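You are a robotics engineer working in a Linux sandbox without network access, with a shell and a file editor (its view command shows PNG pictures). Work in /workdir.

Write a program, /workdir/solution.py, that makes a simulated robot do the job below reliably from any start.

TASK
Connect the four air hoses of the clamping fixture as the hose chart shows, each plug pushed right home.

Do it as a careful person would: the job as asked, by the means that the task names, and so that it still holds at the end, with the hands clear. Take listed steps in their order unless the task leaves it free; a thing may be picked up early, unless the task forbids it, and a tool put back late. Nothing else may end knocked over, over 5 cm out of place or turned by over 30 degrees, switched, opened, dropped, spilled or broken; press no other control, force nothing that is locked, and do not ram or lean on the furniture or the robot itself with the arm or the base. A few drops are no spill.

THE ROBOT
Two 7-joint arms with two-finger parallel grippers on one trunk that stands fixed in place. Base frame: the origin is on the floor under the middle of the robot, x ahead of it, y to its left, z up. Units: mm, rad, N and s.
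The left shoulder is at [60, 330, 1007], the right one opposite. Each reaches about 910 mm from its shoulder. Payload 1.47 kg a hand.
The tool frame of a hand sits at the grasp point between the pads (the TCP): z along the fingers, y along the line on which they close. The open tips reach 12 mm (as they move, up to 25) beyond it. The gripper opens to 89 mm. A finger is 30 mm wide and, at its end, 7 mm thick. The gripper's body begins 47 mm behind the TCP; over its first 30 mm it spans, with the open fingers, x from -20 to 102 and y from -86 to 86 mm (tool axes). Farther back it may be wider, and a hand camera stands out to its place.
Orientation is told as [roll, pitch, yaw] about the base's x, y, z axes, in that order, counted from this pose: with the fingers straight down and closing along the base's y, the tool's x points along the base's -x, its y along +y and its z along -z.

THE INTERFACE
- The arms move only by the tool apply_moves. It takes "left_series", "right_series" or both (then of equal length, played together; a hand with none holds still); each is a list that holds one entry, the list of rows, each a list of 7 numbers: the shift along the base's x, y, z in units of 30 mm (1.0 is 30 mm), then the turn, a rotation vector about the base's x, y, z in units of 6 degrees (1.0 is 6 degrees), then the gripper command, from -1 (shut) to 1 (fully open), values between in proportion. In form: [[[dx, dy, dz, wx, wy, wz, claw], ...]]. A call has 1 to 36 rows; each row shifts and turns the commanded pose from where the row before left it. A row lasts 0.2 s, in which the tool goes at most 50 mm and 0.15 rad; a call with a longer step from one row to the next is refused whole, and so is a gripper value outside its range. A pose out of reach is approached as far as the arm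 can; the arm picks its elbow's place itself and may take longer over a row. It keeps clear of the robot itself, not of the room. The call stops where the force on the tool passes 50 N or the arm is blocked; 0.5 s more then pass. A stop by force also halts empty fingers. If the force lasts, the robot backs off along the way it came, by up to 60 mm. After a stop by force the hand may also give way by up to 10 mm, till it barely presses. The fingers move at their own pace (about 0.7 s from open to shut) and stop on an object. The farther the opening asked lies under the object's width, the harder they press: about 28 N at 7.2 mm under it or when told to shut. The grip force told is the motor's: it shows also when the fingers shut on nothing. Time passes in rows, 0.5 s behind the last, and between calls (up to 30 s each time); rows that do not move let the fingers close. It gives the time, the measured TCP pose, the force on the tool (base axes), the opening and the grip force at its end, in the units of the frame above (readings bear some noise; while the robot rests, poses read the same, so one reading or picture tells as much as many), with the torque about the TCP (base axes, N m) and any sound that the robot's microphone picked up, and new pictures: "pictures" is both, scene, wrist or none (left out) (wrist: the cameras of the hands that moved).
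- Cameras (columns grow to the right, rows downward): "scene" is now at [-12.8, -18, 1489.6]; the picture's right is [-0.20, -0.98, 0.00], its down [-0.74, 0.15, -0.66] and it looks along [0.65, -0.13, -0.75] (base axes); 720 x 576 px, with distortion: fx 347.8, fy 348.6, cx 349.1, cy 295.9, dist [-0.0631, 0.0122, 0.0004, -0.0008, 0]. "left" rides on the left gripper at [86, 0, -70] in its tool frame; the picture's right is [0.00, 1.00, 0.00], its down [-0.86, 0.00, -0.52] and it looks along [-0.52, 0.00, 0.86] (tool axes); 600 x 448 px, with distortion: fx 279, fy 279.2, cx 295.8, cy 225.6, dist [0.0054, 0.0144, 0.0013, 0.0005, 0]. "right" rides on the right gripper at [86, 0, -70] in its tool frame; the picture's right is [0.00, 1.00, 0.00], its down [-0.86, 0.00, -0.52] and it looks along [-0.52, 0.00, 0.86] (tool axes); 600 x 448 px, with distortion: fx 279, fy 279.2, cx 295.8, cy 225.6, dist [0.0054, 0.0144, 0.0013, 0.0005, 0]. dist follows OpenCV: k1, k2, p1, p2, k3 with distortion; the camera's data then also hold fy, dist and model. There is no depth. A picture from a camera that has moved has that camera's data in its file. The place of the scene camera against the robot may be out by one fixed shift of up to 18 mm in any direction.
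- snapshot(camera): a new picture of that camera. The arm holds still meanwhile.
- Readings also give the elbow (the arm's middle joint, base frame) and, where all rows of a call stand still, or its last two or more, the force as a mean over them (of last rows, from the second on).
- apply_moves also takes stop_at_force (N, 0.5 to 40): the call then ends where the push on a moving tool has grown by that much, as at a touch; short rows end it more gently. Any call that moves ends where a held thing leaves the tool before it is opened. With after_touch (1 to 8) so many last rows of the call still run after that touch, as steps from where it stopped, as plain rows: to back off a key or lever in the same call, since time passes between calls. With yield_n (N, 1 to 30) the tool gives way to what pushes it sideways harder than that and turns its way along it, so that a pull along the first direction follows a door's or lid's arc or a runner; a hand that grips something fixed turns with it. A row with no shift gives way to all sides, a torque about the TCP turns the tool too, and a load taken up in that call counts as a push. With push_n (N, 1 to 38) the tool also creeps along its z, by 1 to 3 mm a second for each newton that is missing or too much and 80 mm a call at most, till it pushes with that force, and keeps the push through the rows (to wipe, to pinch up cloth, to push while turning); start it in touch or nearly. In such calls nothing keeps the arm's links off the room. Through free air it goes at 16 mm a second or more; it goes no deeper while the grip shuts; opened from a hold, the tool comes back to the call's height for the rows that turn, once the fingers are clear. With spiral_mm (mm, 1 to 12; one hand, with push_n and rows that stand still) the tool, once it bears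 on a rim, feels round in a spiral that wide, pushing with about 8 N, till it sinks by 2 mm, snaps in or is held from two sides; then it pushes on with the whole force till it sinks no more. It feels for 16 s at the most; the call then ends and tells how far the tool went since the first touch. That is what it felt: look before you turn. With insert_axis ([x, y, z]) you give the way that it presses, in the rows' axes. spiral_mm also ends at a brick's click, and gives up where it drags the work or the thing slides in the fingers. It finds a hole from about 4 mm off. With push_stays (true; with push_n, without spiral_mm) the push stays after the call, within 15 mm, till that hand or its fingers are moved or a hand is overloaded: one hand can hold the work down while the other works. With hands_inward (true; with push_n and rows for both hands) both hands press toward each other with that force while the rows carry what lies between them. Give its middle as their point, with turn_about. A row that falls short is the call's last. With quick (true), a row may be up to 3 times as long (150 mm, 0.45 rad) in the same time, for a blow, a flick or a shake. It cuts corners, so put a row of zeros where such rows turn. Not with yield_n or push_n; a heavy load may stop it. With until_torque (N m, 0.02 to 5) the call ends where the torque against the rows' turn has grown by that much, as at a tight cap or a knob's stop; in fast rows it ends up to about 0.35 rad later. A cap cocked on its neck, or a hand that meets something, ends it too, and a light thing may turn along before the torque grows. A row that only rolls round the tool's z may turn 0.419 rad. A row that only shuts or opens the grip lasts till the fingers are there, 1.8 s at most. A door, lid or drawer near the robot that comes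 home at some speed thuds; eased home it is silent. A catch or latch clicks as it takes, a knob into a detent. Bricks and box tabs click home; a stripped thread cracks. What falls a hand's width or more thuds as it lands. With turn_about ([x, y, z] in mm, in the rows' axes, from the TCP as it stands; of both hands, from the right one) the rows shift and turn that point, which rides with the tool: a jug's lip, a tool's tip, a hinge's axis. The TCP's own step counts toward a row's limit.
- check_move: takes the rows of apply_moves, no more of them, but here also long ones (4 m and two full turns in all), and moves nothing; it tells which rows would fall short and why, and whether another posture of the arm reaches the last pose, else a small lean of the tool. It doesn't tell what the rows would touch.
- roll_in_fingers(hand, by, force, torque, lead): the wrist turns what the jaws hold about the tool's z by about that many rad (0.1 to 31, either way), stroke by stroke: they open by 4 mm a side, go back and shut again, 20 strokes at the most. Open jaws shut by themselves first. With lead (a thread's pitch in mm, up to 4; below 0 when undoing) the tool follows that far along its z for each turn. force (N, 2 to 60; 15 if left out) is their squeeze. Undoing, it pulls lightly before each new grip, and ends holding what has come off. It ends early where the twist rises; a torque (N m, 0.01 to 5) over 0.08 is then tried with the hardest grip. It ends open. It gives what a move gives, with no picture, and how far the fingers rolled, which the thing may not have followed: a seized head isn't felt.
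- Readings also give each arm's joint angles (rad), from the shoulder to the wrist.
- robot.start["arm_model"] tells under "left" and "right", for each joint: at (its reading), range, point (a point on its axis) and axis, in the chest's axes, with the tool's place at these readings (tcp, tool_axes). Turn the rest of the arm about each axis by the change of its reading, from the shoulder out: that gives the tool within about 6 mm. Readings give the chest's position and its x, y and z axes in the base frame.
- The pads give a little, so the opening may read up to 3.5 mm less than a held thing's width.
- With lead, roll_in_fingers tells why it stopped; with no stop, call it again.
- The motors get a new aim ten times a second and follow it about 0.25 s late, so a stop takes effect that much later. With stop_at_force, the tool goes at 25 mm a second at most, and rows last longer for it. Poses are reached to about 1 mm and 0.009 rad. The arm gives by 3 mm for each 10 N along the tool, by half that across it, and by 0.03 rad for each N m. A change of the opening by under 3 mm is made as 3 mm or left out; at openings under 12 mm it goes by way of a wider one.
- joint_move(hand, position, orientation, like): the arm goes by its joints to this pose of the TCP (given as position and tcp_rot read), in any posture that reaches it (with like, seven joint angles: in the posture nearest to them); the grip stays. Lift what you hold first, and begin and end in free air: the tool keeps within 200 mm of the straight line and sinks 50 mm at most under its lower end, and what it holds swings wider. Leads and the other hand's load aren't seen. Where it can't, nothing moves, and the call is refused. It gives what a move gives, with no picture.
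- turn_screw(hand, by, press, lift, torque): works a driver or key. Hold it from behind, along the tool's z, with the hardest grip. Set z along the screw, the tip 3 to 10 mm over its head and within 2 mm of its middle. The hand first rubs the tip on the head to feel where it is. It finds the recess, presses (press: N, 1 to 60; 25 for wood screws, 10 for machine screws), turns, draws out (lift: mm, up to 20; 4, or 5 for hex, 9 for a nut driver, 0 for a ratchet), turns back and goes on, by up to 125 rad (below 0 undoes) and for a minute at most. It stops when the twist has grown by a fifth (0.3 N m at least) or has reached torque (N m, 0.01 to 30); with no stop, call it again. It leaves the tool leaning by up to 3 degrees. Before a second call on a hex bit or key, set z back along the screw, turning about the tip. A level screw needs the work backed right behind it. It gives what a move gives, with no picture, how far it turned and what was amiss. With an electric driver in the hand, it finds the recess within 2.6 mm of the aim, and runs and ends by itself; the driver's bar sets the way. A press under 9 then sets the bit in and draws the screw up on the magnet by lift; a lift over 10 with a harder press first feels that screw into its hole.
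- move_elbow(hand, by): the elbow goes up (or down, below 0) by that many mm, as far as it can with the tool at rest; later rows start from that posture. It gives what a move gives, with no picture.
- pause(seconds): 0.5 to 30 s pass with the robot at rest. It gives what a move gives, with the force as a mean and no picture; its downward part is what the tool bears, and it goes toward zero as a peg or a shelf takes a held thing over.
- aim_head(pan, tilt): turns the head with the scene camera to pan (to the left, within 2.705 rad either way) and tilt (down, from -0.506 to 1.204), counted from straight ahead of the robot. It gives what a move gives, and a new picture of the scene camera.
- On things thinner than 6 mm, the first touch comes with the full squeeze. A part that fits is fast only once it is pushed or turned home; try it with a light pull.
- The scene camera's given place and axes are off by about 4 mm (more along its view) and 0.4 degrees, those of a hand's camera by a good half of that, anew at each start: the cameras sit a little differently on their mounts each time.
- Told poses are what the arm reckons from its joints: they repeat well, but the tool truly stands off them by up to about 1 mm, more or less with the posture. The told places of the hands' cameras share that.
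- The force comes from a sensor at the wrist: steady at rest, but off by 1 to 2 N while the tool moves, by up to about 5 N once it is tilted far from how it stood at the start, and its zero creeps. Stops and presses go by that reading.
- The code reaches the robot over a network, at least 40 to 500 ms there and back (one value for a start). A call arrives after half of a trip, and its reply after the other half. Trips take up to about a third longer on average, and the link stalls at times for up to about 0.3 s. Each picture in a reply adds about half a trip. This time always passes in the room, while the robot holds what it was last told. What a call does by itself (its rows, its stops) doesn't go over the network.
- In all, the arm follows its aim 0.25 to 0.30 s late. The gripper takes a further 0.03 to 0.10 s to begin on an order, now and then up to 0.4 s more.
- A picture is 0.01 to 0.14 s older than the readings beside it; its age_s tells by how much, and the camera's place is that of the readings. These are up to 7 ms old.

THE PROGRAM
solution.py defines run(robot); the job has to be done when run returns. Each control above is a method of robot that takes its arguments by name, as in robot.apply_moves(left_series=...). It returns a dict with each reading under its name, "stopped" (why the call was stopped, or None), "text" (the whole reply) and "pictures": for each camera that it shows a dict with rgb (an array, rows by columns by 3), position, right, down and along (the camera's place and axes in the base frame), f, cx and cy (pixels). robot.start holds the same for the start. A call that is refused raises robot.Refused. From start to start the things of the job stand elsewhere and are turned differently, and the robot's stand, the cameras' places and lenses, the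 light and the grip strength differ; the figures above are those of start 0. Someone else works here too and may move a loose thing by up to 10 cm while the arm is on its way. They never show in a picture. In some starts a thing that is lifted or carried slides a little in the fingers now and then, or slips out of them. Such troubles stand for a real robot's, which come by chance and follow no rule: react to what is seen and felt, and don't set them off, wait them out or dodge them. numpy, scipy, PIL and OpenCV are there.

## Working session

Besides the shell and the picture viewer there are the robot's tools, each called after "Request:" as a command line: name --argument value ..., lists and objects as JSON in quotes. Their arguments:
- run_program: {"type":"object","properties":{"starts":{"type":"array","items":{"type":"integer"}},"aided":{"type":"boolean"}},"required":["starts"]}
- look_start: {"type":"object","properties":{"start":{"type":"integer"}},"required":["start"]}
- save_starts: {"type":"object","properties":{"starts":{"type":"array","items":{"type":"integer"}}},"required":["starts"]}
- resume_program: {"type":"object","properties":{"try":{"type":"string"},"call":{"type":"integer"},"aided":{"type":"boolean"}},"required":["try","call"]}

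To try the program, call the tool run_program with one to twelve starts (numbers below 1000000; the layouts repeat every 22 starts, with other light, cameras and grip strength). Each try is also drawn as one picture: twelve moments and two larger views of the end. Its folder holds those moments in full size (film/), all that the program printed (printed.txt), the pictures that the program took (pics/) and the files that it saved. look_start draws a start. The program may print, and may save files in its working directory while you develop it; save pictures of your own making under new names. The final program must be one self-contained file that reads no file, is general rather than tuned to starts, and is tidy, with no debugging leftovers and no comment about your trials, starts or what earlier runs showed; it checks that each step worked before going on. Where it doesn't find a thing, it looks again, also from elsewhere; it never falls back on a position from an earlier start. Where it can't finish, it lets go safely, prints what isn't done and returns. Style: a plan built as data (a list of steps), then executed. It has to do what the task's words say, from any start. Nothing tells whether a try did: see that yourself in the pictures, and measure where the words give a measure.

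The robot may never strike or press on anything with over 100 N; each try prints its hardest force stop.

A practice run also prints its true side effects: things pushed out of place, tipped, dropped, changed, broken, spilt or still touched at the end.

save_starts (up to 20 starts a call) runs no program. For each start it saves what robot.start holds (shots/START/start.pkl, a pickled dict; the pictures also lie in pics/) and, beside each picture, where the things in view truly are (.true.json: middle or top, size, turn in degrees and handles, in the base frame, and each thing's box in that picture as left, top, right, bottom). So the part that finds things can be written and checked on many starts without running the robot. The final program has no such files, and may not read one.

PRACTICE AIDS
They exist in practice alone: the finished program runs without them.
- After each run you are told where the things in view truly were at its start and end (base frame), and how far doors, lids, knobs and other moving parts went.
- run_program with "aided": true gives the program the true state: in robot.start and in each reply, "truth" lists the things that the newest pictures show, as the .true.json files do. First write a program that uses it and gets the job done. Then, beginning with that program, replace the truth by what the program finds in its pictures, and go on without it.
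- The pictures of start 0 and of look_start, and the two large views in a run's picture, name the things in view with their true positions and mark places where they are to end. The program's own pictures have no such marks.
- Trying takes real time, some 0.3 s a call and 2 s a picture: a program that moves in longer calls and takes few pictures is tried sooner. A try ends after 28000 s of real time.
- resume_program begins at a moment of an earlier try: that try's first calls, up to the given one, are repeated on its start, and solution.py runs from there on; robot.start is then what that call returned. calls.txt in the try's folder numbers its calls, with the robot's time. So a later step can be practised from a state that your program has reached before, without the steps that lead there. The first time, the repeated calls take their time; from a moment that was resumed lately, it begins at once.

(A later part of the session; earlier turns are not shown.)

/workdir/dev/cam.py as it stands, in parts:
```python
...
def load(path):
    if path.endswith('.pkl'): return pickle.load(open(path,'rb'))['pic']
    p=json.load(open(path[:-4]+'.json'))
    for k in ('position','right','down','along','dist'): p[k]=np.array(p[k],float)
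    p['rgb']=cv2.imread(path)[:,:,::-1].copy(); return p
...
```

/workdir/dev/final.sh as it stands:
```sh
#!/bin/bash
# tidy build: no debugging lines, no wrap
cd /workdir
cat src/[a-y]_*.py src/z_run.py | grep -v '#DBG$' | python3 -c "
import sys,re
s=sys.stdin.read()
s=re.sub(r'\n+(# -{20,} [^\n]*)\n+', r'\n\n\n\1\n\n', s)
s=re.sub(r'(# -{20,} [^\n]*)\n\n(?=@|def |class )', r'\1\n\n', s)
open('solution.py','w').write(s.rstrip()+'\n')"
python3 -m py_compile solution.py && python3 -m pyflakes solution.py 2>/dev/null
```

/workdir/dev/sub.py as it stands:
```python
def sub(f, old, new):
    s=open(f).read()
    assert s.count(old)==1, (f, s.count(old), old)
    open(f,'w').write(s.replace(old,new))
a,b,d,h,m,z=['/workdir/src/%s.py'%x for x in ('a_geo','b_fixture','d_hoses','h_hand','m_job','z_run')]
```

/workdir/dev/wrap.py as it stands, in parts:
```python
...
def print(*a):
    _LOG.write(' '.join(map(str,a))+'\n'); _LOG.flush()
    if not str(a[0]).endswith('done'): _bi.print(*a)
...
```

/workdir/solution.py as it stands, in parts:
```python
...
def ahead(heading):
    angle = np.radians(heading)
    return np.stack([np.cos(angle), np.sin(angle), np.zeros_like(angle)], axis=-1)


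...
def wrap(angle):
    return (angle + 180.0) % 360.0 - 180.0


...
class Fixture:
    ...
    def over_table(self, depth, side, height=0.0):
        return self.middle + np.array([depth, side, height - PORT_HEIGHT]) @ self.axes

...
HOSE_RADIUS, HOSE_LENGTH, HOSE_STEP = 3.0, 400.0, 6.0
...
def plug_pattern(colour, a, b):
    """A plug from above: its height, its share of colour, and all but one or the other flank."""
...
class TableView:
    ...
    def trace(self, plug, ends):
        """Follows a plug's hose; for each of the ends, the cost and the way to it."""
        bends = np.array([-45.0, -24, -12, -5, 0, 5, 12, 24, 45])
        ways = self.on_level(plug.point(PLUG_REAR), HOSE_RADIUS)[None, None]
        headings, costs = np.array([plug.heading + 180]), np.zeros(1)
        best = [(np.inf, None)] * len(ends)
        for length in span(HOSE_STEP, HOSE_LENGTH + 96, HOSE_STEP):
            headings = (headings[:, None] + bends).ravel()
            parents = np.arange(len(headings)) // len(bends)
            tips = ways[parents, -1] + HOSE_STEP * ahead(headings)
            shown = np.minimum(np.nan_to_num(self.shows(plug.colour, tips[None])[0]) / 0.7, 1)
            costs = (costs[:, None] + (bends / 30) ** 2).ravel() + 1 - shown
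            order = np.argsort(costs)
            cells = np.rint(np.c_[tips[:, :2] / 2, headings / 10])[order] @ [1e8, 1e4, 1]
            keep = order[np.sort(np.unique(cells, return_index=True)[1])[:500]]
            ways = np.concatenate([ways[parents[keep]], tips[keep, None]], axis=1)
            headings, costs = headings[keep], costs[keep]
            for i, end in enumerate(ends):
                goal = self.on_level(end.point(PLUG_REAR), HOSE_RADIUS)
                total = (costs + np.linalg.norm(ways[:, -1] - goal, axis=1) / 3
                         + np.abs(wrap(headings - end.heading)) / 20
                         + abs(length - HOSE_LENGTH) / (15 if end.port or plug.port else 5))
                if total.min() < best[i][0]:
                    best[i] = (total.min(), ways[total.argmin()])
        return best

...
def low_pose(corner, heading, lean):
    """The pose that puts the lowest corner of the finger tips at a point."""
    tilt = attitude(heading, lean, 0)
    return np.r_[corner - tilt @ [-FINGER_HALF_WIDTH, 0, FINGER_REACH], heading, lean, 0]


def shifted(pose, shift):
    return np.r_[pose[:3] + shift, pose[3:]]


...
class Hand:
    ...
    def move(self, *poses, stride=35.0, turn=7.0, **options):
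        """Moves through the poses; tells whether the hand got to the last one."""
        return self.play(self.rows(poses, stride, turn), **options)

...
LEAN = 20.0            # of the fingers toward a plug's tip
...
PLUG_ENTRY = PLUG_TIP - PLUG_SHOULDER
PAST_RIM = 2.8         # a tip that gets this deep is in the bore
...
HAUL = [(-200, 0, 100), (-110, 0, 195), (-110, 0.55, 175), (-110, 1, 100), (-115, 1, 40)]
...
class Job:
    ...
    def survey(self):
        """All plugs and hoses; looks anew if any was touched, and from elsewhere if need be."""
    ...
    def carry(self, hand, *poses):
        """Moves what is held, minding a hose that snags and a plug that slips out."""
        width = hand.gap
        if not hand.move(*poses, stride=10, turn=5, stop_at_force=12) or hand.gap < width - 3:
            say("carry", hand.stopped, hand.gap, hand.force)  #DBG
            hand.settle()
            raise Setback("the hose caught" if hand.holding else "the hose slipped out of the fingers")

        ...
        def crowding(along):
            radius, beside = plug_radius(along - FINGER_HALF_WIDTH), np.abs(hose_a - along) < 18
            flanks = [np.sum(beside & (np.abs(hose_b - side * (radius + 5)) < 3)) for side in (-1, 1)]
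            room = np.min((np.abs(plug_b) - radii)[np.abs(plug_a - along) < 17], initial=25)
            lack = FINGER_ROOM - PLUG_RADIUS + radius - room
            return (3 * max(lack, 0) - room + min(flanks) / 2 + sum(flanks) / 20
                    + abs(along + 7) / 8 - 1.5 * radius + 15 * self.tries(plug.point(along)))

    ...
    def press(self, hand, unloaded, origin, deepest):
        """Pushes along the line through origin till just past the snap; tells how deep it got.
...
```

Request:
run_program --starts '[101,123,145,90,93,94,95,98,100,103,108,91]'

```text
start 101: the program ran to its end; ended at 756 s after 388 calls; force stops 0; side effects: none; picture: runs/036_start101/film.png
truly, at the start (base frame, mm): blue air hose middle [625.0, 229.0, 743.0]; blue hose plug middle [593.0, 447.0, 748.0], turned 8.0 degrees; blue hose plug middle [656.0, 12.0, 748.0], turned 7.0 degrees; yellow air hose middle [604.0, 144.0, 745.0]; yellow hose plug middle [594.0, 364.0, 748.0], turned 2.0 degrees; yellow hose plug middle [622.0, -75.0, 748.0], turned -160.0 degrees; blue air hose middle [508.0, -42.0, 743.0]; blue hose plug middle [553.0, 174.0, 748.0], turned 168.0 degrees; blue hose plug middle [463.0, -257.0, 748.0], turned -12.0 degrees; yellow air hose middle [606.0, -40.0, 744.0]; yellow hose plug middle [647.0, 176.0, 748.0], turned 176.0 degrees; yellow hose plug middle [579.0, -259.0, 748.0], turned -7.0 degrees
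truly, at the end (base frame, mm): blue air hose middle [594.0, 100.0, 769.0]; blue hose plug middle [675.0, 195.0, 787.0], turned -90.0 degrees; blue hose plug middle [675.0, 96.0, 787.0], turned 88.0 degrees; yellow air hose middle [596.0, 135.0, 777.0]; yellow hose plug middle [675.0, 292.0, 787.0], turned -91.0 degrees; yellow hose plug middle [674.0, 52.0, 787.0], turned -93.0 degrees; blue air hose middle [567.0, -55.0, 763.0]; blue hose plug middle [675.0, 8.0, 787.0], turned 87.0 degrees; blue hose plug middle [675.0, -135.0, 787.0], turned 91.0 degrees; yellow air hose middle [599.0, -89.0, 767.0]; yellow hose plug middle [675.0, -36.0, 787.0], turned -91.0 degrees; yellow hose plug middle [675.0, -232.0, 787.0], turned -85.0 degrees
make room for plug 1: the plug had to be drawn from the fixture first
blue plug into port 1: the plug had to be laid free first
yellow plug into port 4: the plug had to be laid free first
blue plug into port 1: the plug had to be laid free first

start 123: the program ran to its end; ended at 834 s after 399 calls; force stops 0; side effects: none; picture: runs/036_start123/film.png
truly, at the start (base frame, mm): blue air hose middle [625.0, 230.0, 743.0]; blue hose plug middle [593.0, 447.0, 748.0], turned 8.0 degrees; blue hose plug middle [656.0, 12.0, 748.0], turned 7.0 degrees; yellow air hose middle [604.0, 144.0, 745.0]; yellow hose plug middle [594.0, 364.0, 748.0], turned 2.0 degrees; yellow hose plug middle [622.0, -75.0, 748.0], turned -160.0 degrees; blue air hose middle [508.0, -41.0, 743.0]; blue hose plug middle [553.0, 174.0, 748.0], turned 168.0 degrees; blue hose plug middle [463.0, -257.0, 748.0], turned -12.0 degrees; yellow air hose middle [606.0, -40.0, 744.0]; yellow hose plug middle [646.0, 176.0,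 748.0], turned 176.0 degrees; yellow hose plug middle [579.0, -258.0, 748.0], turned -7.0 degrees
truly, at the end (base frame, mm): blue air hose middle [596.0, 88.0, 772.0]; blue hose plug middle [675.0, 195.0, 787.0], turned -90.0 degrees; blue hose plug middle [675.0, 96.0, 787.0], turned 89.0 degrees; yellow air hose middle [603.0, 130.0, 781.0]; yellow hose plug middle [675.0, 292.0, 787.0], turned -90.0 degrees; yellow hose plug middle [675.0, 52.0, 787.0], turned -92.0 degrees; blue air hose middle [566.0, -66.0, 763.0]; blue hose plug middle [675.0, 8.0, 787.0], turned 87.0 degrees; blue hose plug middle [675.0, -135.0, 787.0], turned 93.0 degrees; yellow air hose middle [589.0, -92.0, 775.0]; yellow hose plug middle [675.0, -35.0, 787.0], turned -91.0 degrees; yellow hose plug middle [675.0, -232.0, 787.0], turned -91.0 degrees
make room for plug 1: the plug had to be drawn from the fixture first
blue plug into port 1: the plug had to be laid free first
yellow plug into port 4: the plug had to be laid free first
blue plug into port 1: the plug had to be laid free first
yellow plug into port D: the plug is not where it was seen

start 145: the program ran to its end; ended at 914 s after 403 calls; force stops 0; side effects: none; picture: runs/036_start145/film.png
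truly, at the start (base frame, mm): blue air hose middle [625.0, 230.0, 743.0]; blue hose plug middle [593.0, 447.0, 748.0], turned 8.0 degrees; blue hose plug middle [656.0, 12.0, 748.0], turned 7.0 degrees; yellow air hose middle [604.0, 144.0, 745.0]; yellow hose plug middle [594.0, 364.0, 748.0], turned 2.0 degrees; yellow hose plug middle [622.0, -75.0, 748.0], turned -160.0 degrees; blue air hose middle [508.0, -41.0, 743.0]; blue hose plug middle [553.0, 174.0, 748.0], turned 168.0 degrees; blue hose plug middle [463.0, -257.0, 748.0], turned -12.0 degrees; yellow air hose middle [606.0, -40.0, 744.0]; yellow hose plug middle [646.0, 176.0, 748.0], turned 176.0 degrees; yellow hose plug middle [579.0, -258.0, 748.0], turned -7.0 degrees
truly, at the end (base frame, mm): blue air hose middle [594.0, 90.0, 769.0]; blue hose plug middle [675.0, 195.0, 787.0], turned -90.0 degrees; blue hose plug middle [675.0, 96.0, 787.0], turned 89.0 degrees; yellow air hose middle [602.0, 130.0, 779.0]; yellow hose plug middle [675.0, 292.0, 787.0], turned -91.0 degrees; yellow hose plug middle [675.0, 52.0, 787.0], turned -93.0 degrees; blue air hose middle [567.0, -65.0, 762.0]; blue hose plug middle [675.0, 8.0, 787.0], turned 87.0 degrees; blue hose plug middle [675.0, -135.0, 787.0], turned 95.0 degrees; yellow air hose middle [590.0, -90.0, 774.0]; yellow hose plug middle [675.0, -36.0, 787.0], turned -90.0 degrees; yellow hose plug middle [675.0, -231.0, 787.0], turned -90.0 degrees
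make room for plug 1: the plug had to be drawn from the fixture first
blue plug into port 1: the plug had to be laid free first
yellow plug into port 4: the plug had to be laid free first
blue plug into port 1: the plug had to be laid free first
yellow plug into port D: the hose slipped out of the fingers

start 90: the program ran to its end; ended at 751 s after 363 calls; force stops 0; side effects: none; picture: runs/036_start90/film.png
truly, at the start (base frame, mm): blue air hose middle [596.0, 177.0, 743.0]; blue hose plug middle [593.0, 397.0, 748.0], turned -179.0 degrees; blue hose plug middle [600.0, -43.0, 748.0], turned 1.0 degrees; yellow air hose middle [440.0, 153.0, 743.0]; yellow hose plug middle [410.0, 369.0, 748.0], turned 11.0 degrees; yellow hose plug middle [427.0, -65.0, 748.0], turned -13.0 degrees; blue air hose middle [508.0, -5.0, 743.0]; blue hose plug middle [522.0, 214.0, 748.0], turned 177.0 degrees; blue hose plug middle [495.0, -225.0, 748.0], turned -3.0 degrees; yellow air hose middle [555.0, -112.0, 744.0]; yellow hose plug middle [512.0, 104.0, 748.0], turned -147.0 degrees; yellow hose plug middle [597.0, -328.0, 748.0], turned 11.0 degrees
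truly, at the end (base frame, mm): blue air hose middle [528.0, 157.0, 768.0]; blue hose plug middle [625.0, 245.0, 787.0], turned -90.0 degrees; blue hose plug middle [625.0, 146.0, 787.0], turned -89.0 degrees; yellow air hose middle [524.0, 215.0, 771.0]; yellow hose plug middle [625.0, 342.0, 787.0], turned -90.0 degrees; yellow hose plug middle [625.0, 102.0, 787.0], turned 91.0 degrees; blue air hose middle [519.0, 5.0, 763.0]; blue hose plug middle [625.0, 58.0, 787.0], turned -81.0 degrees; blue hose plug middle [625.0, -85.0, 787.0], turned -90.0 degrees; yellow air hose middle [521.0, -76.0, 768.0]; yellow hose plug middle [625.0, 14.0, 787.0], turned -92.0 degrees; yellow hose plug middle [625.0, -182.0, 787.0], turned 90.0 degrees
make room for plug 1: the plug had to be drawn from the fixture first
yellow plug into port 4: the plug had to be laid free first
blue plug into port C: the plug had to be laid free first

start 93: the program ran to its end; ended at 861 s after 400 calls; force stops 0; side effects: none; picture: runs/036_start93/film.png
truly, at the start (base frame, mm): blue air hose middle [577.0, -4.0, 743.0]; blue hose plug middle [600.0, 215.0, 748.0], turned 174.0 degrees; blue hose plug middle [555.0, -223.0, 748.0], turned -6.0 degrees; yellow air hose middle [426.0, 43.0, 743.0]; yellow hose plug middle [449.0, 262.0, 748.0], turned -6.0 degrees; yellow hose plug middle [403.0, -175.0, 748.0], turned -8.0 degrees; blue air hose middle [426.0, -186.0, 744.0]; blue hose plug middle [454.0, 33.0, 748.0], turned 168.0 degrees; blue hose plug middle [420.0, -406.0, 748.0], turned -1.0 degrees; yellow air hose middle [503.0, -232.0, 743.0]; yellow hose plug middle [532.0, -14.0, 748.0], turned -8.0 degrees; yellow hose plug middle [473.0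, -450.0, 748.0], turned 173.0 degrees
truly, at the end (base frame, mm): blue air hose middle [512.0, 42.0, 764.0]; blue hose plug middle [625.0, 95.0, 787.0], turned -90.0 degrees; blue hose plug middle [625.0, -4.0, 787.0], turned -93.0 degrees; yellow air hose middle [549.0, 32.0, 782.0]; yellow hose plug middle [625.0, 192.0, 787.0], turned 94.0 degrees; yellow hose plug middle [625.0, -48.0, 787.0], turned 94.0 degrees; blue air hose middle [515.0, -172.0, 763.0]; blue hose plug middle [625.0, -92.0, 787.0], turned -86.0 degrees; blue hose plug middle [625.0, -235.0, 787.0], turned -91.0 degrees; yellow air hose middle [542.0, -189.0, 775.0]; yellow hose plug middle [625.0, -136.0, 787.0], turned -90.0 degrees; yellow hose plug middle [625.0, -332.0, 787.0], turned -91.0 degrees
yellow plug into port 4: the fingers came down on something
yellow plug into port 4: the plug had to be laid free first
yellow plug into port 4: the plug had to be laid free first
yellow plug into port 2: the plug had to be laid free first
make room for plug B: the plug had to be drawn from the fixture first

start 94: the program ran to its end; ended at 746 s after 365 calls; force stops 0; side effects: none; picture: runs/036_start94/film.png
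truly, at the start (base frame, mm): blue air hose middle [589.0, 212.0, 743.0]; blue hose plug middle [597.0, 432.0, 748.0], turned 178.0 degrees; blue hose plug middle [582.0, -8.0, 748.0], turned -2.0 degrees; yellow air hose middle [404.0, 68.0, 743.0]; yellow hose plug middle [404.0, 288.0, 748.0], turned 0.0 degrees; yellow hose plug middle [403.0, -152.0, 748.0], turned -179.0 degrees; blue air hose middle [459.0, -211.0, 743.0]; blue hose plug middle [404.0, 2.0, 748.0], turned -165.0 degrees; blue hose plug middle [515.0, -424.0, 748.0], turned 15.0 degrees; yellow air hose middle [502.0, -37.0, 743.0]; yellow hose plug middle [451.0, 177.0, 748.0], turned 13.0 degrees; yellow hose plug middle [551.0, -251.0, 748.0], turned -166.0 degrees
truly, at the end (base frame, mm): blue air hose middle [513.0, 138.0, 764.0]; blue hose plug middle [625.0, 195.0, 787.0], turned -89.0 degrees; blue hose plug middle [625.0, 96.0, 787.0], turned 95.0 degrees; yellow air hose middle [524.0, 166.0, 771.0]; yellow hose plug middle [625.0, 292.0, 787.0], turned -87.0 degrees; yellow hose plug middle [625.0, 52.0, 787.0], turned -91.0 degrees; blue air hose middle [522.0, -91.0, 764.0]; blue hose plug middle [625.0, 8.0, 787.0], turned -89.0 degrees; blue hose plug middle [625.0, -135.0, 787.0], turned -90.0 degrees; yellow air hose middle [518.0, -123.0, 772.0]; yellow hose plug middle [625.0, -36.0, 787.0], turned -90.0 degrees; yellow hose plug middle [625.0, -232.0, 787.0], turned -90.0 degrees
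make room for plug 1: the plug had to be drawn from the fixture first
yellow plug into port 4: the plug had to be laid free first
blue plug into port 3: the plug had to be laid free first

start 95: the program ran to its end; ended at 920 s after 440 calls; force stops 0; side effects: none; picture: runs/036_start95/film.png
truly, at the start (base frame, mm): blue air hose middle [571.0, 128.0, 743.0]; blue hose plug middle [547.0, 344.0, 748.0], turned -166.0 degrees; blue hose plug middle [565.0, -92.0, 748.0], turned -4.0 degrees; yellow air hose middle [599.0, 16.0, 746.0]; yellow hose plug middle [518.0, 210.0, 748.0], turned 31.0 degrees; yellow hose plug middle [596.0, -199.0, 748.0], turned 167.0 degrees; blue air hose middle [512.0, -269.0, 743.0]; blue hose plug middle [451.0, -57.0, 748.0], turned -164.0 degrees; blue hose plug middle [573.0, -480.0, 748.0], turned 16.0 degrees; yellow air hose middle [462.0, -211.0, 743.0]; yellow hose plug middle [408.0, 2.0, 748.0], turned 14.0 degrees; yellow hose plug middle [515.0, -424.0, 748.0], turned -165.0 degrees
truly, at the end (base frame, mm): blue air hose middle [511.0, 45.0, 765.0]; blue hose plug middle [625.0, 95.0, 787.0], turned -90.0 degrees; blue hose plug middle [625.0, -4.0, 787.0], turned -101.0 degrees; yellow air hose middle [527.0, 72.0, 766.0]; yellow hose plug middle [625.0, 192.0, 787.0], turned 90.0 degrees; yellow hose plug middle [625.0, -48.0, 787.0], turned 85.0 degrees; blue air hose middle [514.0, -159.0, 768.0]; blue hose plug middle [625.0, -92.0, 787.0], turned -91.0 degrees; blue hose plug middle [625.0, -235.0, 787.0], turned -90.0 degrees; yellow air hose middle [519.0, -240.0, 765.0]; yellow hose plug middle [625.0, -136.0, 787.0], turned -87.0 degrees; yellow hose plug middle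 [625.0, -332.0, 787.0], turned -88.0 degrees
make room for plug 2: the plug had to be drawn from the fixture first
make room for plug 1: the plug had to be laid free first
yellow plug into port 2: the plug had to be laid free first
blue plug into port 3: the fingers came down on something
blue plug into port 3: the plug had to be laid free first
blue plug into port 3: the plug had to be laid free first
blue plug into port 3: the plug had to be laid free first

start 98: the program ran to its end; ended at 917 s after 470 calls; force stops 0; side effects: none; picture: runs/036_start98/film.png
truly, at the start (base frame, mm): blue air hose middle [488.0, -79.0, 743.0]; blue hose plug middle [421.0, 131.0, 748.0], turned -162.0 degrees; blue hose plug middle [555.0, -288.0, 748.0], turned 18.0 degrees; yellow air hose middle [559.0, -37.0, 744.0]; yellow hose plug middle [511.0, 178.0, 748.0], turned 11.0 degrees; yellow hose plug middle [613.0, -250.0, 748.0], turned -157.0 degrees; blue air hose middle [467.0, -190.0, 743.0]; blue hose plug middle [439.0, 28.0, 748.0], turned -172.0 degrees; blue hose plug middle [496.0, -408.0, 748.0], turned 7.0 degrees; yellow air hose middle [597.0, -230.0, 743.0]; yellow hose plug middle [588.0, -11.0, 748.0], turned 2.0 degrees; yellow hose plug middle [605.0, -450.0, 748.0], turned -178.0 degrees
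truly, at the end (base frame, mm): blue air hose middle [516.0, -22.0, 765.0]; blue hose plug middle [625.0, 45.0, 787.0], turned -90.0 degrees; blue hose plug middle [625.0, -54.0, 787.0], turned 94.0 degrees; yellow air hose middle [524.0, 17.0, 770.0]; yellow hose plug middle [625.0, 142.0, 787.0], turned -91.0 degrees; yellow hose plug middle [624.0, -98.0, 787.0], turned -90.0 degrees; blue air hose middle [514.0, -220.0, 765.0]; blue hose plug middle [625.0, -142.0, 787.0], turned -90.0 degrees; blue hose plug middle [625.0, -285.0, 787.0], turned -90.0 degrees; yellow air hose middle [523.0, -281.0, 765.0]; yellow hose plug middle [625.0, -186.0, 787.0], turned -89.0 degrees; yellow hose plug middle [625.0, -382.0, 787.0], turned -90.0 degrees
make room for plug 2: the plug had to be drawn from the fixture first
yellow plug into port 2: the plug had to be laid free first
yellow plug into port 2: the plug had to be laid free first
blue plug into port 1: the plug had to be laid free first
blue plug into port 3: the fingers came down on something
blue plug into port 3: the fingers came down on something
blue plug into port 3: the plug had to be laid free first
make room for plug D: the plug had to be drawn from the fixture first
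blue plug into port C: the plug had to be laid free first

start 100: the program ran to its end; ended at 1014 s after 515 calls; force stops 0; side effects: none; picture: runs/036_start100/film.png
truly, at the start (base frame, mm): blue air hose middle [641.0, 14.0, 745.0]; blue hose plug middle [639.0, 233.0, 748.0], turned 0.0 degrees; blue hose plug middle [678.0, -197.0, 758.0], turned -174.0 degrees; yellow air hose middle [492.0, -25.0, 747.0]; yellow hose plug middle [462.0, 194.0, 748.0], turned -168.0 degrees; yellow hose plug middle [524.0, -244.0, 748.0], turned 7.0 degrees; blue air hose middle [481.0, -129.0, 747.0]; blue hose plug middle [450.0, 84.0, 748.0], turned 5.0 degrees; blue hose plug middle [484.0, -347.0, 748.0], turned -178.0 degrees; yellow air hose middle [630.0, -259.0, 743.0]; yellow hose plug middle [648.0, -39.0, 748.0], turned -1.0 degrees; yellow hose plug middle [610.0, -478.0, 748.0], turned 175.0 degrees
truly, at the end (base frame, mm): blue air hose middle [593.0, -12.0, 773.0]; blue hose plug middle [675.0, 95.0, 787.0], turned -90.0 degrees; blue hose plug middle [675.0, -4.0, 787.0], turned 86.0 degrees; yellow air hose middle [599.0, 32.0, 778.0]; yellow hose plug middle [675.0, 192.0, 787.0], turned -90.0 degrees; yellow hose plug middle [675.0, -48.0, 787.0], turned 90.0 degrees; blue air hose middle [565.0, -155.0, 767.0]; blue hose plug middle [675.0, -92.0, 787.0], turned -87.0 degrees; blue hose plug middle [675.0, -235.0, 787.0], turned -90.0 degrees; yellow air hose middle [596.0, -184.0, 777.0]; yellow hose plug middle [675.0, -135.0, 787.0], turned -88.0 degrees; yellow hose plug middle [675.0, -331.0, 787.0], turned 90.0 degrees
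make room for plug 1: the plug had to be drawn from the fixture first
blue plug into port 1: the plug had to be laid free first
blue plug into port 1: the hose slipped out of the fingers
blue plug into port 1: the plug had to be laid free first
yellow plug into port 2: the fingers came down on something
yellow plug into port 2: the fingers came down on something
yellow plug into port 2: the plug had to be laid free first
blue plug into port 3: the plug had to be laid free first
make room for plug B: the plug had to be drawn from the fixture first
blue plug into port C: the plug had to be laid free first

start 103: the program ran to its end; ended at 814 s after 394 calls; force stops 0; side effects: none; picture: runs/036_start103/film.png
truly, at the start (base frame, mm): blue air hose middle [598.0, 179.0, 743.0]; blue hose plug middle [612.0, 399.0, 748.0], turned 177.0 degrees; blue hose plug middle [584.0, -40.0, 748.0], turned -4.0 degrees; yellow air hose middle [451.0, 78.0, 743.0]; yellow hose plug middle [400.0, 292.0, 748.0], turned 13.0 degrees; yellow hose plug middle [503.0, -136.0, 748.0], turned -166.0 degrees; blue air hose middle [418.0, -153.0, 743.0]; blue hose plug middle [400.0, 66.0, 748.0], turned -175.0 degrees; blue hose plug middle [436.0, -372.0, 748.0], turned 5.0 degrees; yellow air hose middle [458.0, -71.0, 743.0]; yellow hose plug middle [407.0, 143.0, 748.0], turned 13.0 degrees; yellow hose plug middle [508.0, -285.0, 748.0], turned -166.0 degrees
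truly, at the end (base frame, mm): blue air hose middle [513.0, 103.0, 768.0]; blue hose plug middle [625.0, 145.0, 787.0], turned 90.0 degrees; blue hose plug middle [625.0, 46.0, 787.0], turned 88.0 degrees; yellow air hose middle [526.0, 116.0, 764.0]; yellow hose plug middle [625.0, 242.0, 787.0], turned -91.0 degrees; yellow hose plug middle [625.0, 2.0, 787.0], turned 93.0 degrees; blue air hose middle [515.0, -120.0, 764.0]; blue hose plug middle [625.0, -42.0, 787.0], turned -87.0 degrees; blue hose plug middle [625.0, -185.0, 787.0], turned -88.0 degrees; yellow air hose middle [518.0, -189.0, 766.0]; yellow hose plug middle [625.0, -86.0, 787.0], turned -91.0 degrees; yellow hose plug middle [625.0, -282.0, 787.0], turned -90.0 degrees
make room for plug 1: the plug had to be drawn from the fixture first
yellow plug into port 4: the plug had to be laid free first
yellow plug into port 4: the plug had to be laid free first
yellow plug into port 4: the plug had to be laid free first

start 108: the program ran to its end; ended at 763 s after 375 calls; force stops 0; side effects: none; picture: runs/036_start108/film.png
truly, at the start (base frame, mm): blue air hose middle [650.0, 169.0, 743.0]; blue hose plug middle [647.0, 389.0, 748.0], turned -179.0 degrees; blue hose plug middle [654.0, -51.0, 748.0], turned 1.0 degrees; yellow air hose middle [497.0, 228.0, 743.0]; yellow hose plug middle [463.0, 445.0, 748.0], turned 8.0 degrees; yellow hose plug middle [530.0, 10.0, 748.0], turned -171.0 degrees; blue air hose middle [497.0, -123.0, 743.0]; blue hose plug middle [472.0, 96.0, 748.0], turned -173.0 degrees; blue hose plug middle [522.0, -341.0, 748.0], turned 6.0 degrees; yellow air hose middle [515.0, -36.0, 743.0]; yellow hose plug middle [469.0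, 179.0, 748.0], turned 12.0 degrees; yellow hose plug middle [561.0, -251.0, 748.0], turned -167.0 degrees
truly, at the end (base frame, mm): blue air hose middle [563.0, 202.0, 767.0]; blue hose plug middle [675.0, 245.0, 787.0], turned -92.0 degrees; blue hose plug middle [675.0, 146.0, 787.0], turned -88.0 degrees; yellow air hose middle [600.0, 182.0, 784.0]; yellow hose plug middle [675.0, 342.0, 787.0], turned 91.0 degrees; yellow hose plug middle [675.0, 102.0, 787.0], turned 93.0 degrees; blue air hose middle [565.0, -24.0, 763.0]; blue hose plug middle [675.0, 58.0, 787.0], turned -83.0 degrees; blue hose plug middle [675.0, -85.0, 787.0], turned -91.0 degrees; yellow air hose middle [590.0, -41.0, 775.0]; yellow hose plug middle [675.0, 15.0, 787.0], turned 89.0 degrees; yellow hose plug middle [675.0, -182.0, 787.0], turned 90.0 degrees
make room for plug 1: the plug had to be drawn from the fixture first
yellow plug into port 2: the plug had to be laid free first
yellow plug into port 4: the fingers came down on something
yellow plug into port 4: the plug had to be laid free first

start 91: the program ran to its end; ended at 782 s after 401 calls; force stops 0; side effects: none; picture: runs/036_start91/film.png
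truly, at the start (base frame, mm): blue air hose middle [544.0, 81.0, 746.0]; blue hose plug middle [566.0, 293.0, 748.0], turned -166.0 degrees; blue hose plug middle [568.0, -120.0, 748.0], turned 23.0 degrees; yellow air hose middle [579.0, 193.0, 745.0]; yellow hose plug middle [597.0, 412.0, 748.0], turned 172.0 degrees; yellow hose plug middle [584.0, -26.0, 748.0], turned 6.0 degrees; blue air hose middle [518.0, -29.0, 745.0]; blue hose plug middle [486.0, 186.0, 748.0], turned 15.0 degrees; blue hose plug middle [519.0, -248.0, 748.0], turned 179.0 degrees; yellow air hose middle [614.0, -56.0, 743.0]; yellow hose plug middle [645.0, 162.0, 748.0], turned -8.0 degrees; yellow hose plug middle [584.0, -274.0, 748.0], turned 173.0 degrees
truly, at the end (base frame, mm): blue air hose middle [564.0, 133.0, 765.0]; blue hose plug middle [675.0, 195.0, 787.0], turned -90.0 degrees; blue hose plug middle [675.0, 96.0, 787.0], turned -92.0 degrees; yellow air hose middle [574.0, 166.0, 769.0]; yellow hose plug middle [675.0, 292.0, 787.0], turned -89.0 degrees; yellow hose plug middle [675.0, 52.0, 787.0], turned 95.0 degrees; blue air hose middle [564.0, -72.0, 767.0]; blue hose plug middle [675.0, 8.0, 787.0], turned -88.0 degrees; blue hose plug middle [675.0, -135.0, 787.0], turned -88.0 degrees; yellow air hose middle [569.0, -132.0, 767.0]; yellow hose plug middle [675.0, -36.0, 787.0], turned -90.0 degrees; yellow hose plug middle [675.0, -232.0, 787.0], turned -89.0 degrees
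make room for plug 4: the plug had to be drawn from the fixture first
yellow plug into port 4: the plug had to be laid free first
blue plug into port 1: the plug had to be laid free first
blue plug into port B: the plug had to be laid free first
blue plug into port B: the plug had to be laid free first
```

```bash
cd /workdir; cp -r src src_v7; dev/final.sh; wc -l solution.py; awk 'length>110{print FILENAME": "FNR": "length}' solution.py; python3 -m pyflakes solution.py; grep -n "say(\|note_\|DBG\|open(\|truth" solution.py; sed -n '/the fixture$/,/plugs and hoses/p' solution.py | head -160
```

```text
1307 solution.py
solution.py: 1020: 111
python3.13: No module named pyflakes
```

```bash
cd /workdir; for d in runs/036_*; do echo $d h150=$(grep -c "height 150" $d/dbg.txt) $(grep -h "HEARD\|STOPPED\|In doubt\|Not done" $d/dbg.txt | tr '\n' ' ' | cut -c1-200); done; grep -h " short" runs/036_*/dbg.txt | awk '{print $3}' | sort -n | sed -n '1,3p;94,99p' | tr '\n' ' '; python3 - <<'EOF'
import pickle,glob,numpy as np
for d in sorted(glob.glob('/workdir/runs/036_*')):
    L=pickle.load(open(d+'/log.pkl','rb'))
    F=[np.linalg.norm(r[k]) for n,kw,r in L for k in ('left_contact_force','right_contact_force') if k in r]
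    print(d[-8:],round(max(F),1),sum('snap' in str(r.get('heard','')) for n,kw,r in L),end='; ')
EOF
```

```text
runs/036_start100 h150=4
runs/036_start101 h150=1
runs/036_start103 h150=3
runs/036_start108 h150=2
runs/036_start123 h150=2
runs/036_start145 h150=2
runs/036_start90 h150=2
runs/036_start91 h150=0
runs/036_start93 h150=2
runs/036_start94 h150=3
runs/036_start95 h150=2
runs/036_start98 h150=0
-0.85 -0.76 -0.68 0.76 0.80 0.88 start100 33.2 8; start101 30.9 8; start103 35.5 8; start108 26.0 8; start123 28.6 8; start145 28.5 8; _start90 29.9 8; _start91 29.0 8; _start93 30.3 8; _start94 30.5 8; _start95 26.9 8; _start98 35.0 8; 
```

```bash
cd /workdir; cat src/b_fixture.py; python3 - <<'EOF'
import ast,re
s=open('solution.py').read(); t=ast.parse(s)
names=set()
for n in ast.walk(t):
    if isinstance(n,(ast.FunctionDef,ast.ClassDef)): names.add(n.name)
    if isinstance(n,ast.Name) and isinstance(n.ctx,ast.Store): names.add(n.id)
    if isinstance(n,(ast.Import,ast.ImportFrom)):
        for a in n.names: names.add(a.asname or a.name)
    if isinstance(n,ast.Attribute) and isinstance(n.ctx,ast.Store): names.add(n.attr)
print('used once:',[n for n in names if len(re.findall(r'\b'+n+r'\b',s))<2])
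for f in ast.walk(t):
    if isinstance(f,ast.FunctionDef):
        st={n.id for n in ast.walk(f) if isinstance(n,ast.Name) and isinstance(n.ctx,ast.Store)}|{a.arg for a in f.args.args}
        ld={n.id for n in ast.walk(f) if isinstance(n,ast.Name) and isinstance(n.ctx,ast.Load)}
        u=st-ld-{'_','self'}
        if u: print(f.name,u)
print([(i+1,len(l)) for i,l in enumerate(s.split('\n')) if len(l)>105])
EOF
```

```text
# ------------------------------------------------------------------ the fixture and its chart

@dataclass
class Fixture:
    middle: np.ndarray
    heading: float

    @property
    def inward(self):
        return ahead(self.heading)

    @property
    def left(self):
        return ahead(self.heading + 90)

    @property
    def table(self):
        return self.middle[2] - PORT_HEIGHT

    def port(self, name):
        return self.middle + PORTS[name] * self.left

    @property
    def axes(self):
        return level_axes(self.heading)

    def local(self, points):
        return (points - self.middle) @ self.axes.T

    def over_table(self, depth, side, height=0.0):
        return self.middle + np.array([depth, side, height - PORT_HEIGHT]) @ self.axes

    def in_the_way(self, points):
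        """Whether any of the points lies in the fixture's blocks or in its valves."""
        depth, side, rise = self.local(points).T
        blocks, valves = (depth > -4) & (rise < 36), (depth > 8) & (rise < 64)
        return bool(np.any((blocks | valves) & (np.abs(side) < 390)))


@dataclass
class Marks:
    """Eight like marks on an upright face, spaced as the ports are."""
    scale: float
    layer: Callable
    pattern: Callable
    rises: tuple

    def places(self, pose):
        return pose[:3] + self.scale * np.outer(list(PORTS.values()), ahead(pose[3] + 90))

    def model(self, step):
        rise, side = span(*self.rises, step), span(-14, 14, step)
        return rise, side, self.pattern(side[None, :], rise[:, None]).astype(np.float32)

    def match(self, picture, place, heading, step=1.0):
        rise, side, model = self.model(step)
        face = grid(place, UP, rise, ahead(heading + 90), side)
        return likeness(picture.sample(self.layer(picture), face), model)

    def sweep(self, pictures, depths, heights):
        """Sweeps upright planes through the room for the row's middle and heading."""
        sides, (rise, side, model) = span(-700, 700, 2), self.model(2.0)
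        votes = []
        for depth in depths:
            plane = grid(depth * ahead(0), UP, heights, ahead(90), sides)
            views = [np.nan_to_num(p.sample(self.layer(p), plane)) for p in pictures]
            matches = [cv2.matchTemplate(view, model, cv2.TM_CCOEFF_NORMED) for view in views]
            votes.append(sum(ndimage.maximum_filter(np.clip(m, 0, 1) ** 2, 3) for m in matches))
        votes, best = np.array(votes), []
        for heading in span(-18, 18, 1):
            offsets = self.places(np.r_[0, 0, 0, heading])[:, :2] / [depths[1] - depths[0], 2]
            total = sum(np.roll(votes, (-i, -j), (0, 2)) for i, j in np.rint(offsets).astype(int))
            i, k, j = np.unravel_index(total.argmax(), total.shape)
            best.append((total[i, k, j], depths[i], sides[j] - side[0], heights[k] - rise[0], heading))
        return max(best)[1:]

    def fit(self, picture, guess):
        """The row's pose as one picture shows it, and which of the marks are seen there."""
        def matches(pose):
            return np.array([self.match(picture, place, pose[3]) for place in self.places(pose)])

        pose, _ = climb(lambda pose: matches(pose).sum(), guess, [3, 3, 3, 0.7])
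        return pose, matches(pose) > 0.5


def port_pattern(side, rise):
    """A port's dark hole, with the white label over it."""
    label = inside(side, -9, 9, 1.5) * inside(rise - LABEL_RISE, -8, 8, 1.5)
    letter = inside(side, -3.5, 3.5, 2) * inside(rise - LABEL_RISE, -5.5, 5.5, 2)
    return label - 0.6 * letter - 0.6 * inside(np.hypot(side, rise), -9, 4, 1.5)


def dot_pattern(side, rise):
    """A coloured dot of the chart, with the line that runs down from it."""
    return np.maximum(inside(np.hypot(side, rise), -9, 6, 3), inside(side, -2.5, 2.5, 3) * (rise < 0))


PORT_MARKS = Marks(1.0, lambda picture: picture.grey, port_pattern, (-10, 30))
LABEL_MARKS = replace(PORT_MARKS, rises=(10, 32))
CHART_DOTS = Marks(0.635, lambda picture: picture.colourful, dot_pattern, (-12, 16))


def find_fixture(pictures):
    """The fixture's place; each picture may be shifted by its camera's error."""
    guess = PORT_MARKS.sweep(pictures, span(520, 900, 4), span(700, 900, 2))
    poses, seen = map(np.array, zip(*(PORT_MARKS.fit(picture, guess) for picture in pictures)))
    if seen.any(axis=0).sum() < len(PORTS) - 1 or seen.sum(axis=1).max() < 5:
        raise Setback("the fixture is not in view")
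    pose = np.average(poses, axis=0, weights=np.maximum(seen.sum(axis=1) - 3, 0))
    return Fixture(pose[:3], pose[3])


def chart_lines(picture, pose, lean):
    """How clearly a sheet that leans so shows its faintest line, and its lines."""
    down = -np.cos(np.radians(lean)) * UP - np.sin(np.radians(lean)) * ahead(pose[3])
    sheet = grid(pose[:3], down, span(0, 120, 1), ahead(pose[3] + 90), span(-180, 180, 1))
    tint = np.nan_to_num(picture.sample(picture.tint, sheet))
    tint -= np.median(tint)
    inks = {"yellow": ndimage.maximum_filter(tint, 4), "blue": ndimage.maximum_filter(-tint, 4)}
    column = {name: 180 + round(CHART_DOTS.scale * side) for name, side in PORTS.items()}

    def joined(first, second):
        a, b = sorted((column[first], column[second]))
        return max((np.percentile(np.r_[ink[:row, a], ink[row, a:b], ink[:row, b]], 8), colour)
                   for colour, ink in inks.items() for row in range(14, 120, 2))

    lines = {pair: joined(*pair) for pair in product("1234", "ABCD")}
    pairs = max((list(zip("1234", ends)) for ends in permutations("ABCD")),
                key=lambda pairs: min(lines[pair][0] for pair in pairs))
    others = max(clarity for pair, (clarity, _) in lines.items() if pair not in pairs)
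    return min(lines[pair][0] for pair in pairs) - others, [(*pair, lines[pair][1]) for pair in pairs]


def read_chart(pictures, fixture):
    """The hoses that the chart shows, each as its valve port, its cylinder port and its colour."""
    depth, _, height = fixture.middle
    guess = CHART_DOTS.sweep(pictures, depth + span(120, 450, 6), height + span(60, 200, 2))
    fits = [(picture, *CHART_DOTS.fit(picture, guess)) for picture in pictures]
    say("chart", guess, [(pose, seen.sum(), max(chart_lines(picture, pose, lean)[0] for lean in span(0, 40, 5))) for picture, pose, seen in fits])  #DBG
    clarity, lines = max((chart_lines(picture, pose, lean) for picture, pose, seen in fits if seen.all()
                          for lean in span(0, 40, 5)), default=(0, None))
    if clarity < 0.05:
        raise Setback("the chart can't be read")
    return lines
used once: ['run']
clear_front {'attempt'}
connect {'attempt'}
check {'attempt'}
withdraw {'attempt'}
[(405, 106), (409, 106), (931, 107), (1020, 111), (1037, 108), (1146, 110), (1153, 107), (1183, 107), (1226, 106), (1273, 106)]
```

```bash
cd /workdir; for n in 405 409 931 1020 1037 1146 1153 1183 1226 1273; do sed -n "${n}p" solution.py; done; grep -B3 -A1 "slipped" runs/036_start100/dbg.txt runs/036_start145/dbg.txt | cut -c1-170
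```

```text
            _, shown, halves = plug_pattern(colour, window @ ahead(heading), window @ ahead(heading + 90))
        peaks = (contrast == ndimage.maximum_filter(contrast, (5, 7, 7), mode="wrap")) & (contrast > 0.52)
        return [(crowding(along) + abs(wrap(plug.heading + turn - self.fixture.heading)) / 90, along, turn)
        way = [low_pose(fixture.over_table(depth, side + share * (goal - side), height), fixture.heading, LEAN)
        known = [p for p in self.survey() if p.other and all(q.port or q.match > 0.8 for q in (p, p.other))]
            hand.move(shifted(hand.pose, -max(depth() + 5, 0) * inward), shifted(line, -5 * inward), stride=8)
            reached = depth() if hand.snapped else self.press(hand, unloaded, at_mouth[:3], PLUG_ENTRY + 5)
        self.press(hand, hand.force, hand.position - PAST_RIM * self.fixture.inward, PAST_RIM + short + 13)
                print(f"In doubt: among the others, the hose from {first} can't be followed to {second}.")
    """Runs the steps, by rank, and puts off those that keep failing; tells whether all of them worked."""
runs/036_start100/dbg.txt-  [64] grip 15.70
runs/036_start100/dbg.txt-  [64] height 150
runs/036_start100/dbg.txt-  [65] carry stopped in row 6 (right hand): the held thing left the tool; the commanded pose is now the measured one 0.00 [-0.4  0.1  0.2]
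runs/036_start100/dbg.txt:blue plug into port 1: the hose slipped out of the fingers
runs/036_start100/dbg.txt-  [69] cam left [ 1.5 -2.1 -2.9] 1.00
--
runs/036_start145/dbg.txt-  [323] grip 15.70
runs/036_start145/dbg.txt-  [323] height 65
runs/036_start145/dbg.txt-  [324] carry stopped in row 5 (right hand): the held thing left the tool; the commanded pose is now the measured one 0.00 [-0.8 -0.6  0.6]
runs/036_start145/dbg.txt:yellow plug into port D: the hose slipped out of the fingers
runs/036_start145/dbg.txt-  [329] survey b 3:94-C:97 c12 | b 1:96-B:98 c9 | y 2:89-(-236,116,82):96 c17 | y (-111,-325,-54):94-4:90 c14
```

```bash
cd /workdir; python3 - <<'EOF'
exec(open('/workdir/dev/sub.py').read())
sub(d,'''            _, shown, halves = plug_pattern(colour, window @ ahead(heading), window @ ahead(heading + 90))
''','''            along, across = window @ ahead(heading), window @ ahead(heading + 90)
            _, shown, halves = plug_pattern(colour, along, across)
''')
sub(d,'''        peaks = (contrast == ndimage.maximum_filter(contrast, (5, 7, 7), mode="wrap")) & (contrast > 0.52)
''','''        highest = ndimage.maximum_filter(contrast, (5, 7, 7), mode="wrap")
        peaks = (contrast == highest) & (contrast > 0.52)
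''')
sub(d,'''            for i, end in enumerate(ends):
''','''            if length < HOSE_LENGTH / 3:
                continue
            for i, end in enumerate(ends):
''')
sub(m,'''        return [(crowding(along) + abs(wrap(plug.heading + turn - self.fixture.heading)) / 90, along, turn)
''','''        askew = plug.heading - self.fixture.heading
        return [(crowding(along) + abs(wrap(askew + turn)) / 90, along, turn)
''')
sub(m,'''        way = [low_pose(fixture.over_table(depth, side + share * (goal - side), height), fixture.heading, LEAN)
               for depth, share, height in HAUL]
''','''        way = [low_pose(fixture.over_table(depth, side + share * (goal - side), height),
                        fixture.heading, LEAN) for depth, share, height in HAUL]
''')
sub(m,'''        known = [p for p in self.survey() if p.other and all(q.port or q.match > 0.8 for q in (p, p.other))]
''','''        known = [p for p in self.survey()
                 if p.other and all(end.port or end.match > 0.8 for end in (p, p.other))]
''')
sub(m,'''            hand.move(shifted(hand.pose, -max(depth() + 5, 0) * inward), shifted(line, -5 * inward), stride=8)
''','''            drawn_back = shifted(hand.pose, -max(depth() + 5, 0) * inward)
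            hand.move(drawn_back, shifted(line, -5 * inward), stride=8)
''')
sub(m,'''            reached = depth() if hand.snapped else self.press(hand, unloaded, at_mouth[:3], PLUG_ENTRY + 5)
''','''            reached = self.press(hand, unloaded, at_mouth[:3], PLUG_ENTRY + 5)
''')
sub(m,'''        self.press(hand, hand.force, hand.position - PAST_RIM * self.fixture.inward, PAST_RIM + short + 13)
''','''        origin = hand.position - PAST_RIM * self.fixture.inward
        self.press(hand, hand.force, origin, PAST_RIM + short + 13)
''')
sub(m,'''                print(f"In doubt: among the others, the hose from {first} can't be followed to {second}.")
''','''                print(f"In doubt: the hose from {first} can't be followed to {second} by eye.")
''')
sub(m,'''"the hose caught" if hand.holding else "the hose slipped out of the fingers")''','''"the hose caught" if hand.holding else "the plug slipped out of the fingers")''')
sub(z,'''    """Runs the steps, by rank, and puts off those that keep failing; tells whether all of them worked."""
''','''    """Runs the steps by rank, putting off those that keep failing; tells whether all worked."""
''')
EOF
dev/final.sh; awk 'length>105{print FNR": "length}' solution.py; grep -c "" solution.py; grep -n "DBG\|say(\|note_" solution.py; cp -r src src_v8; md5sum solution.py
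```

```text
1315
e9b8c6064b1f1f3a00c9febe535738a4  solution.py
```

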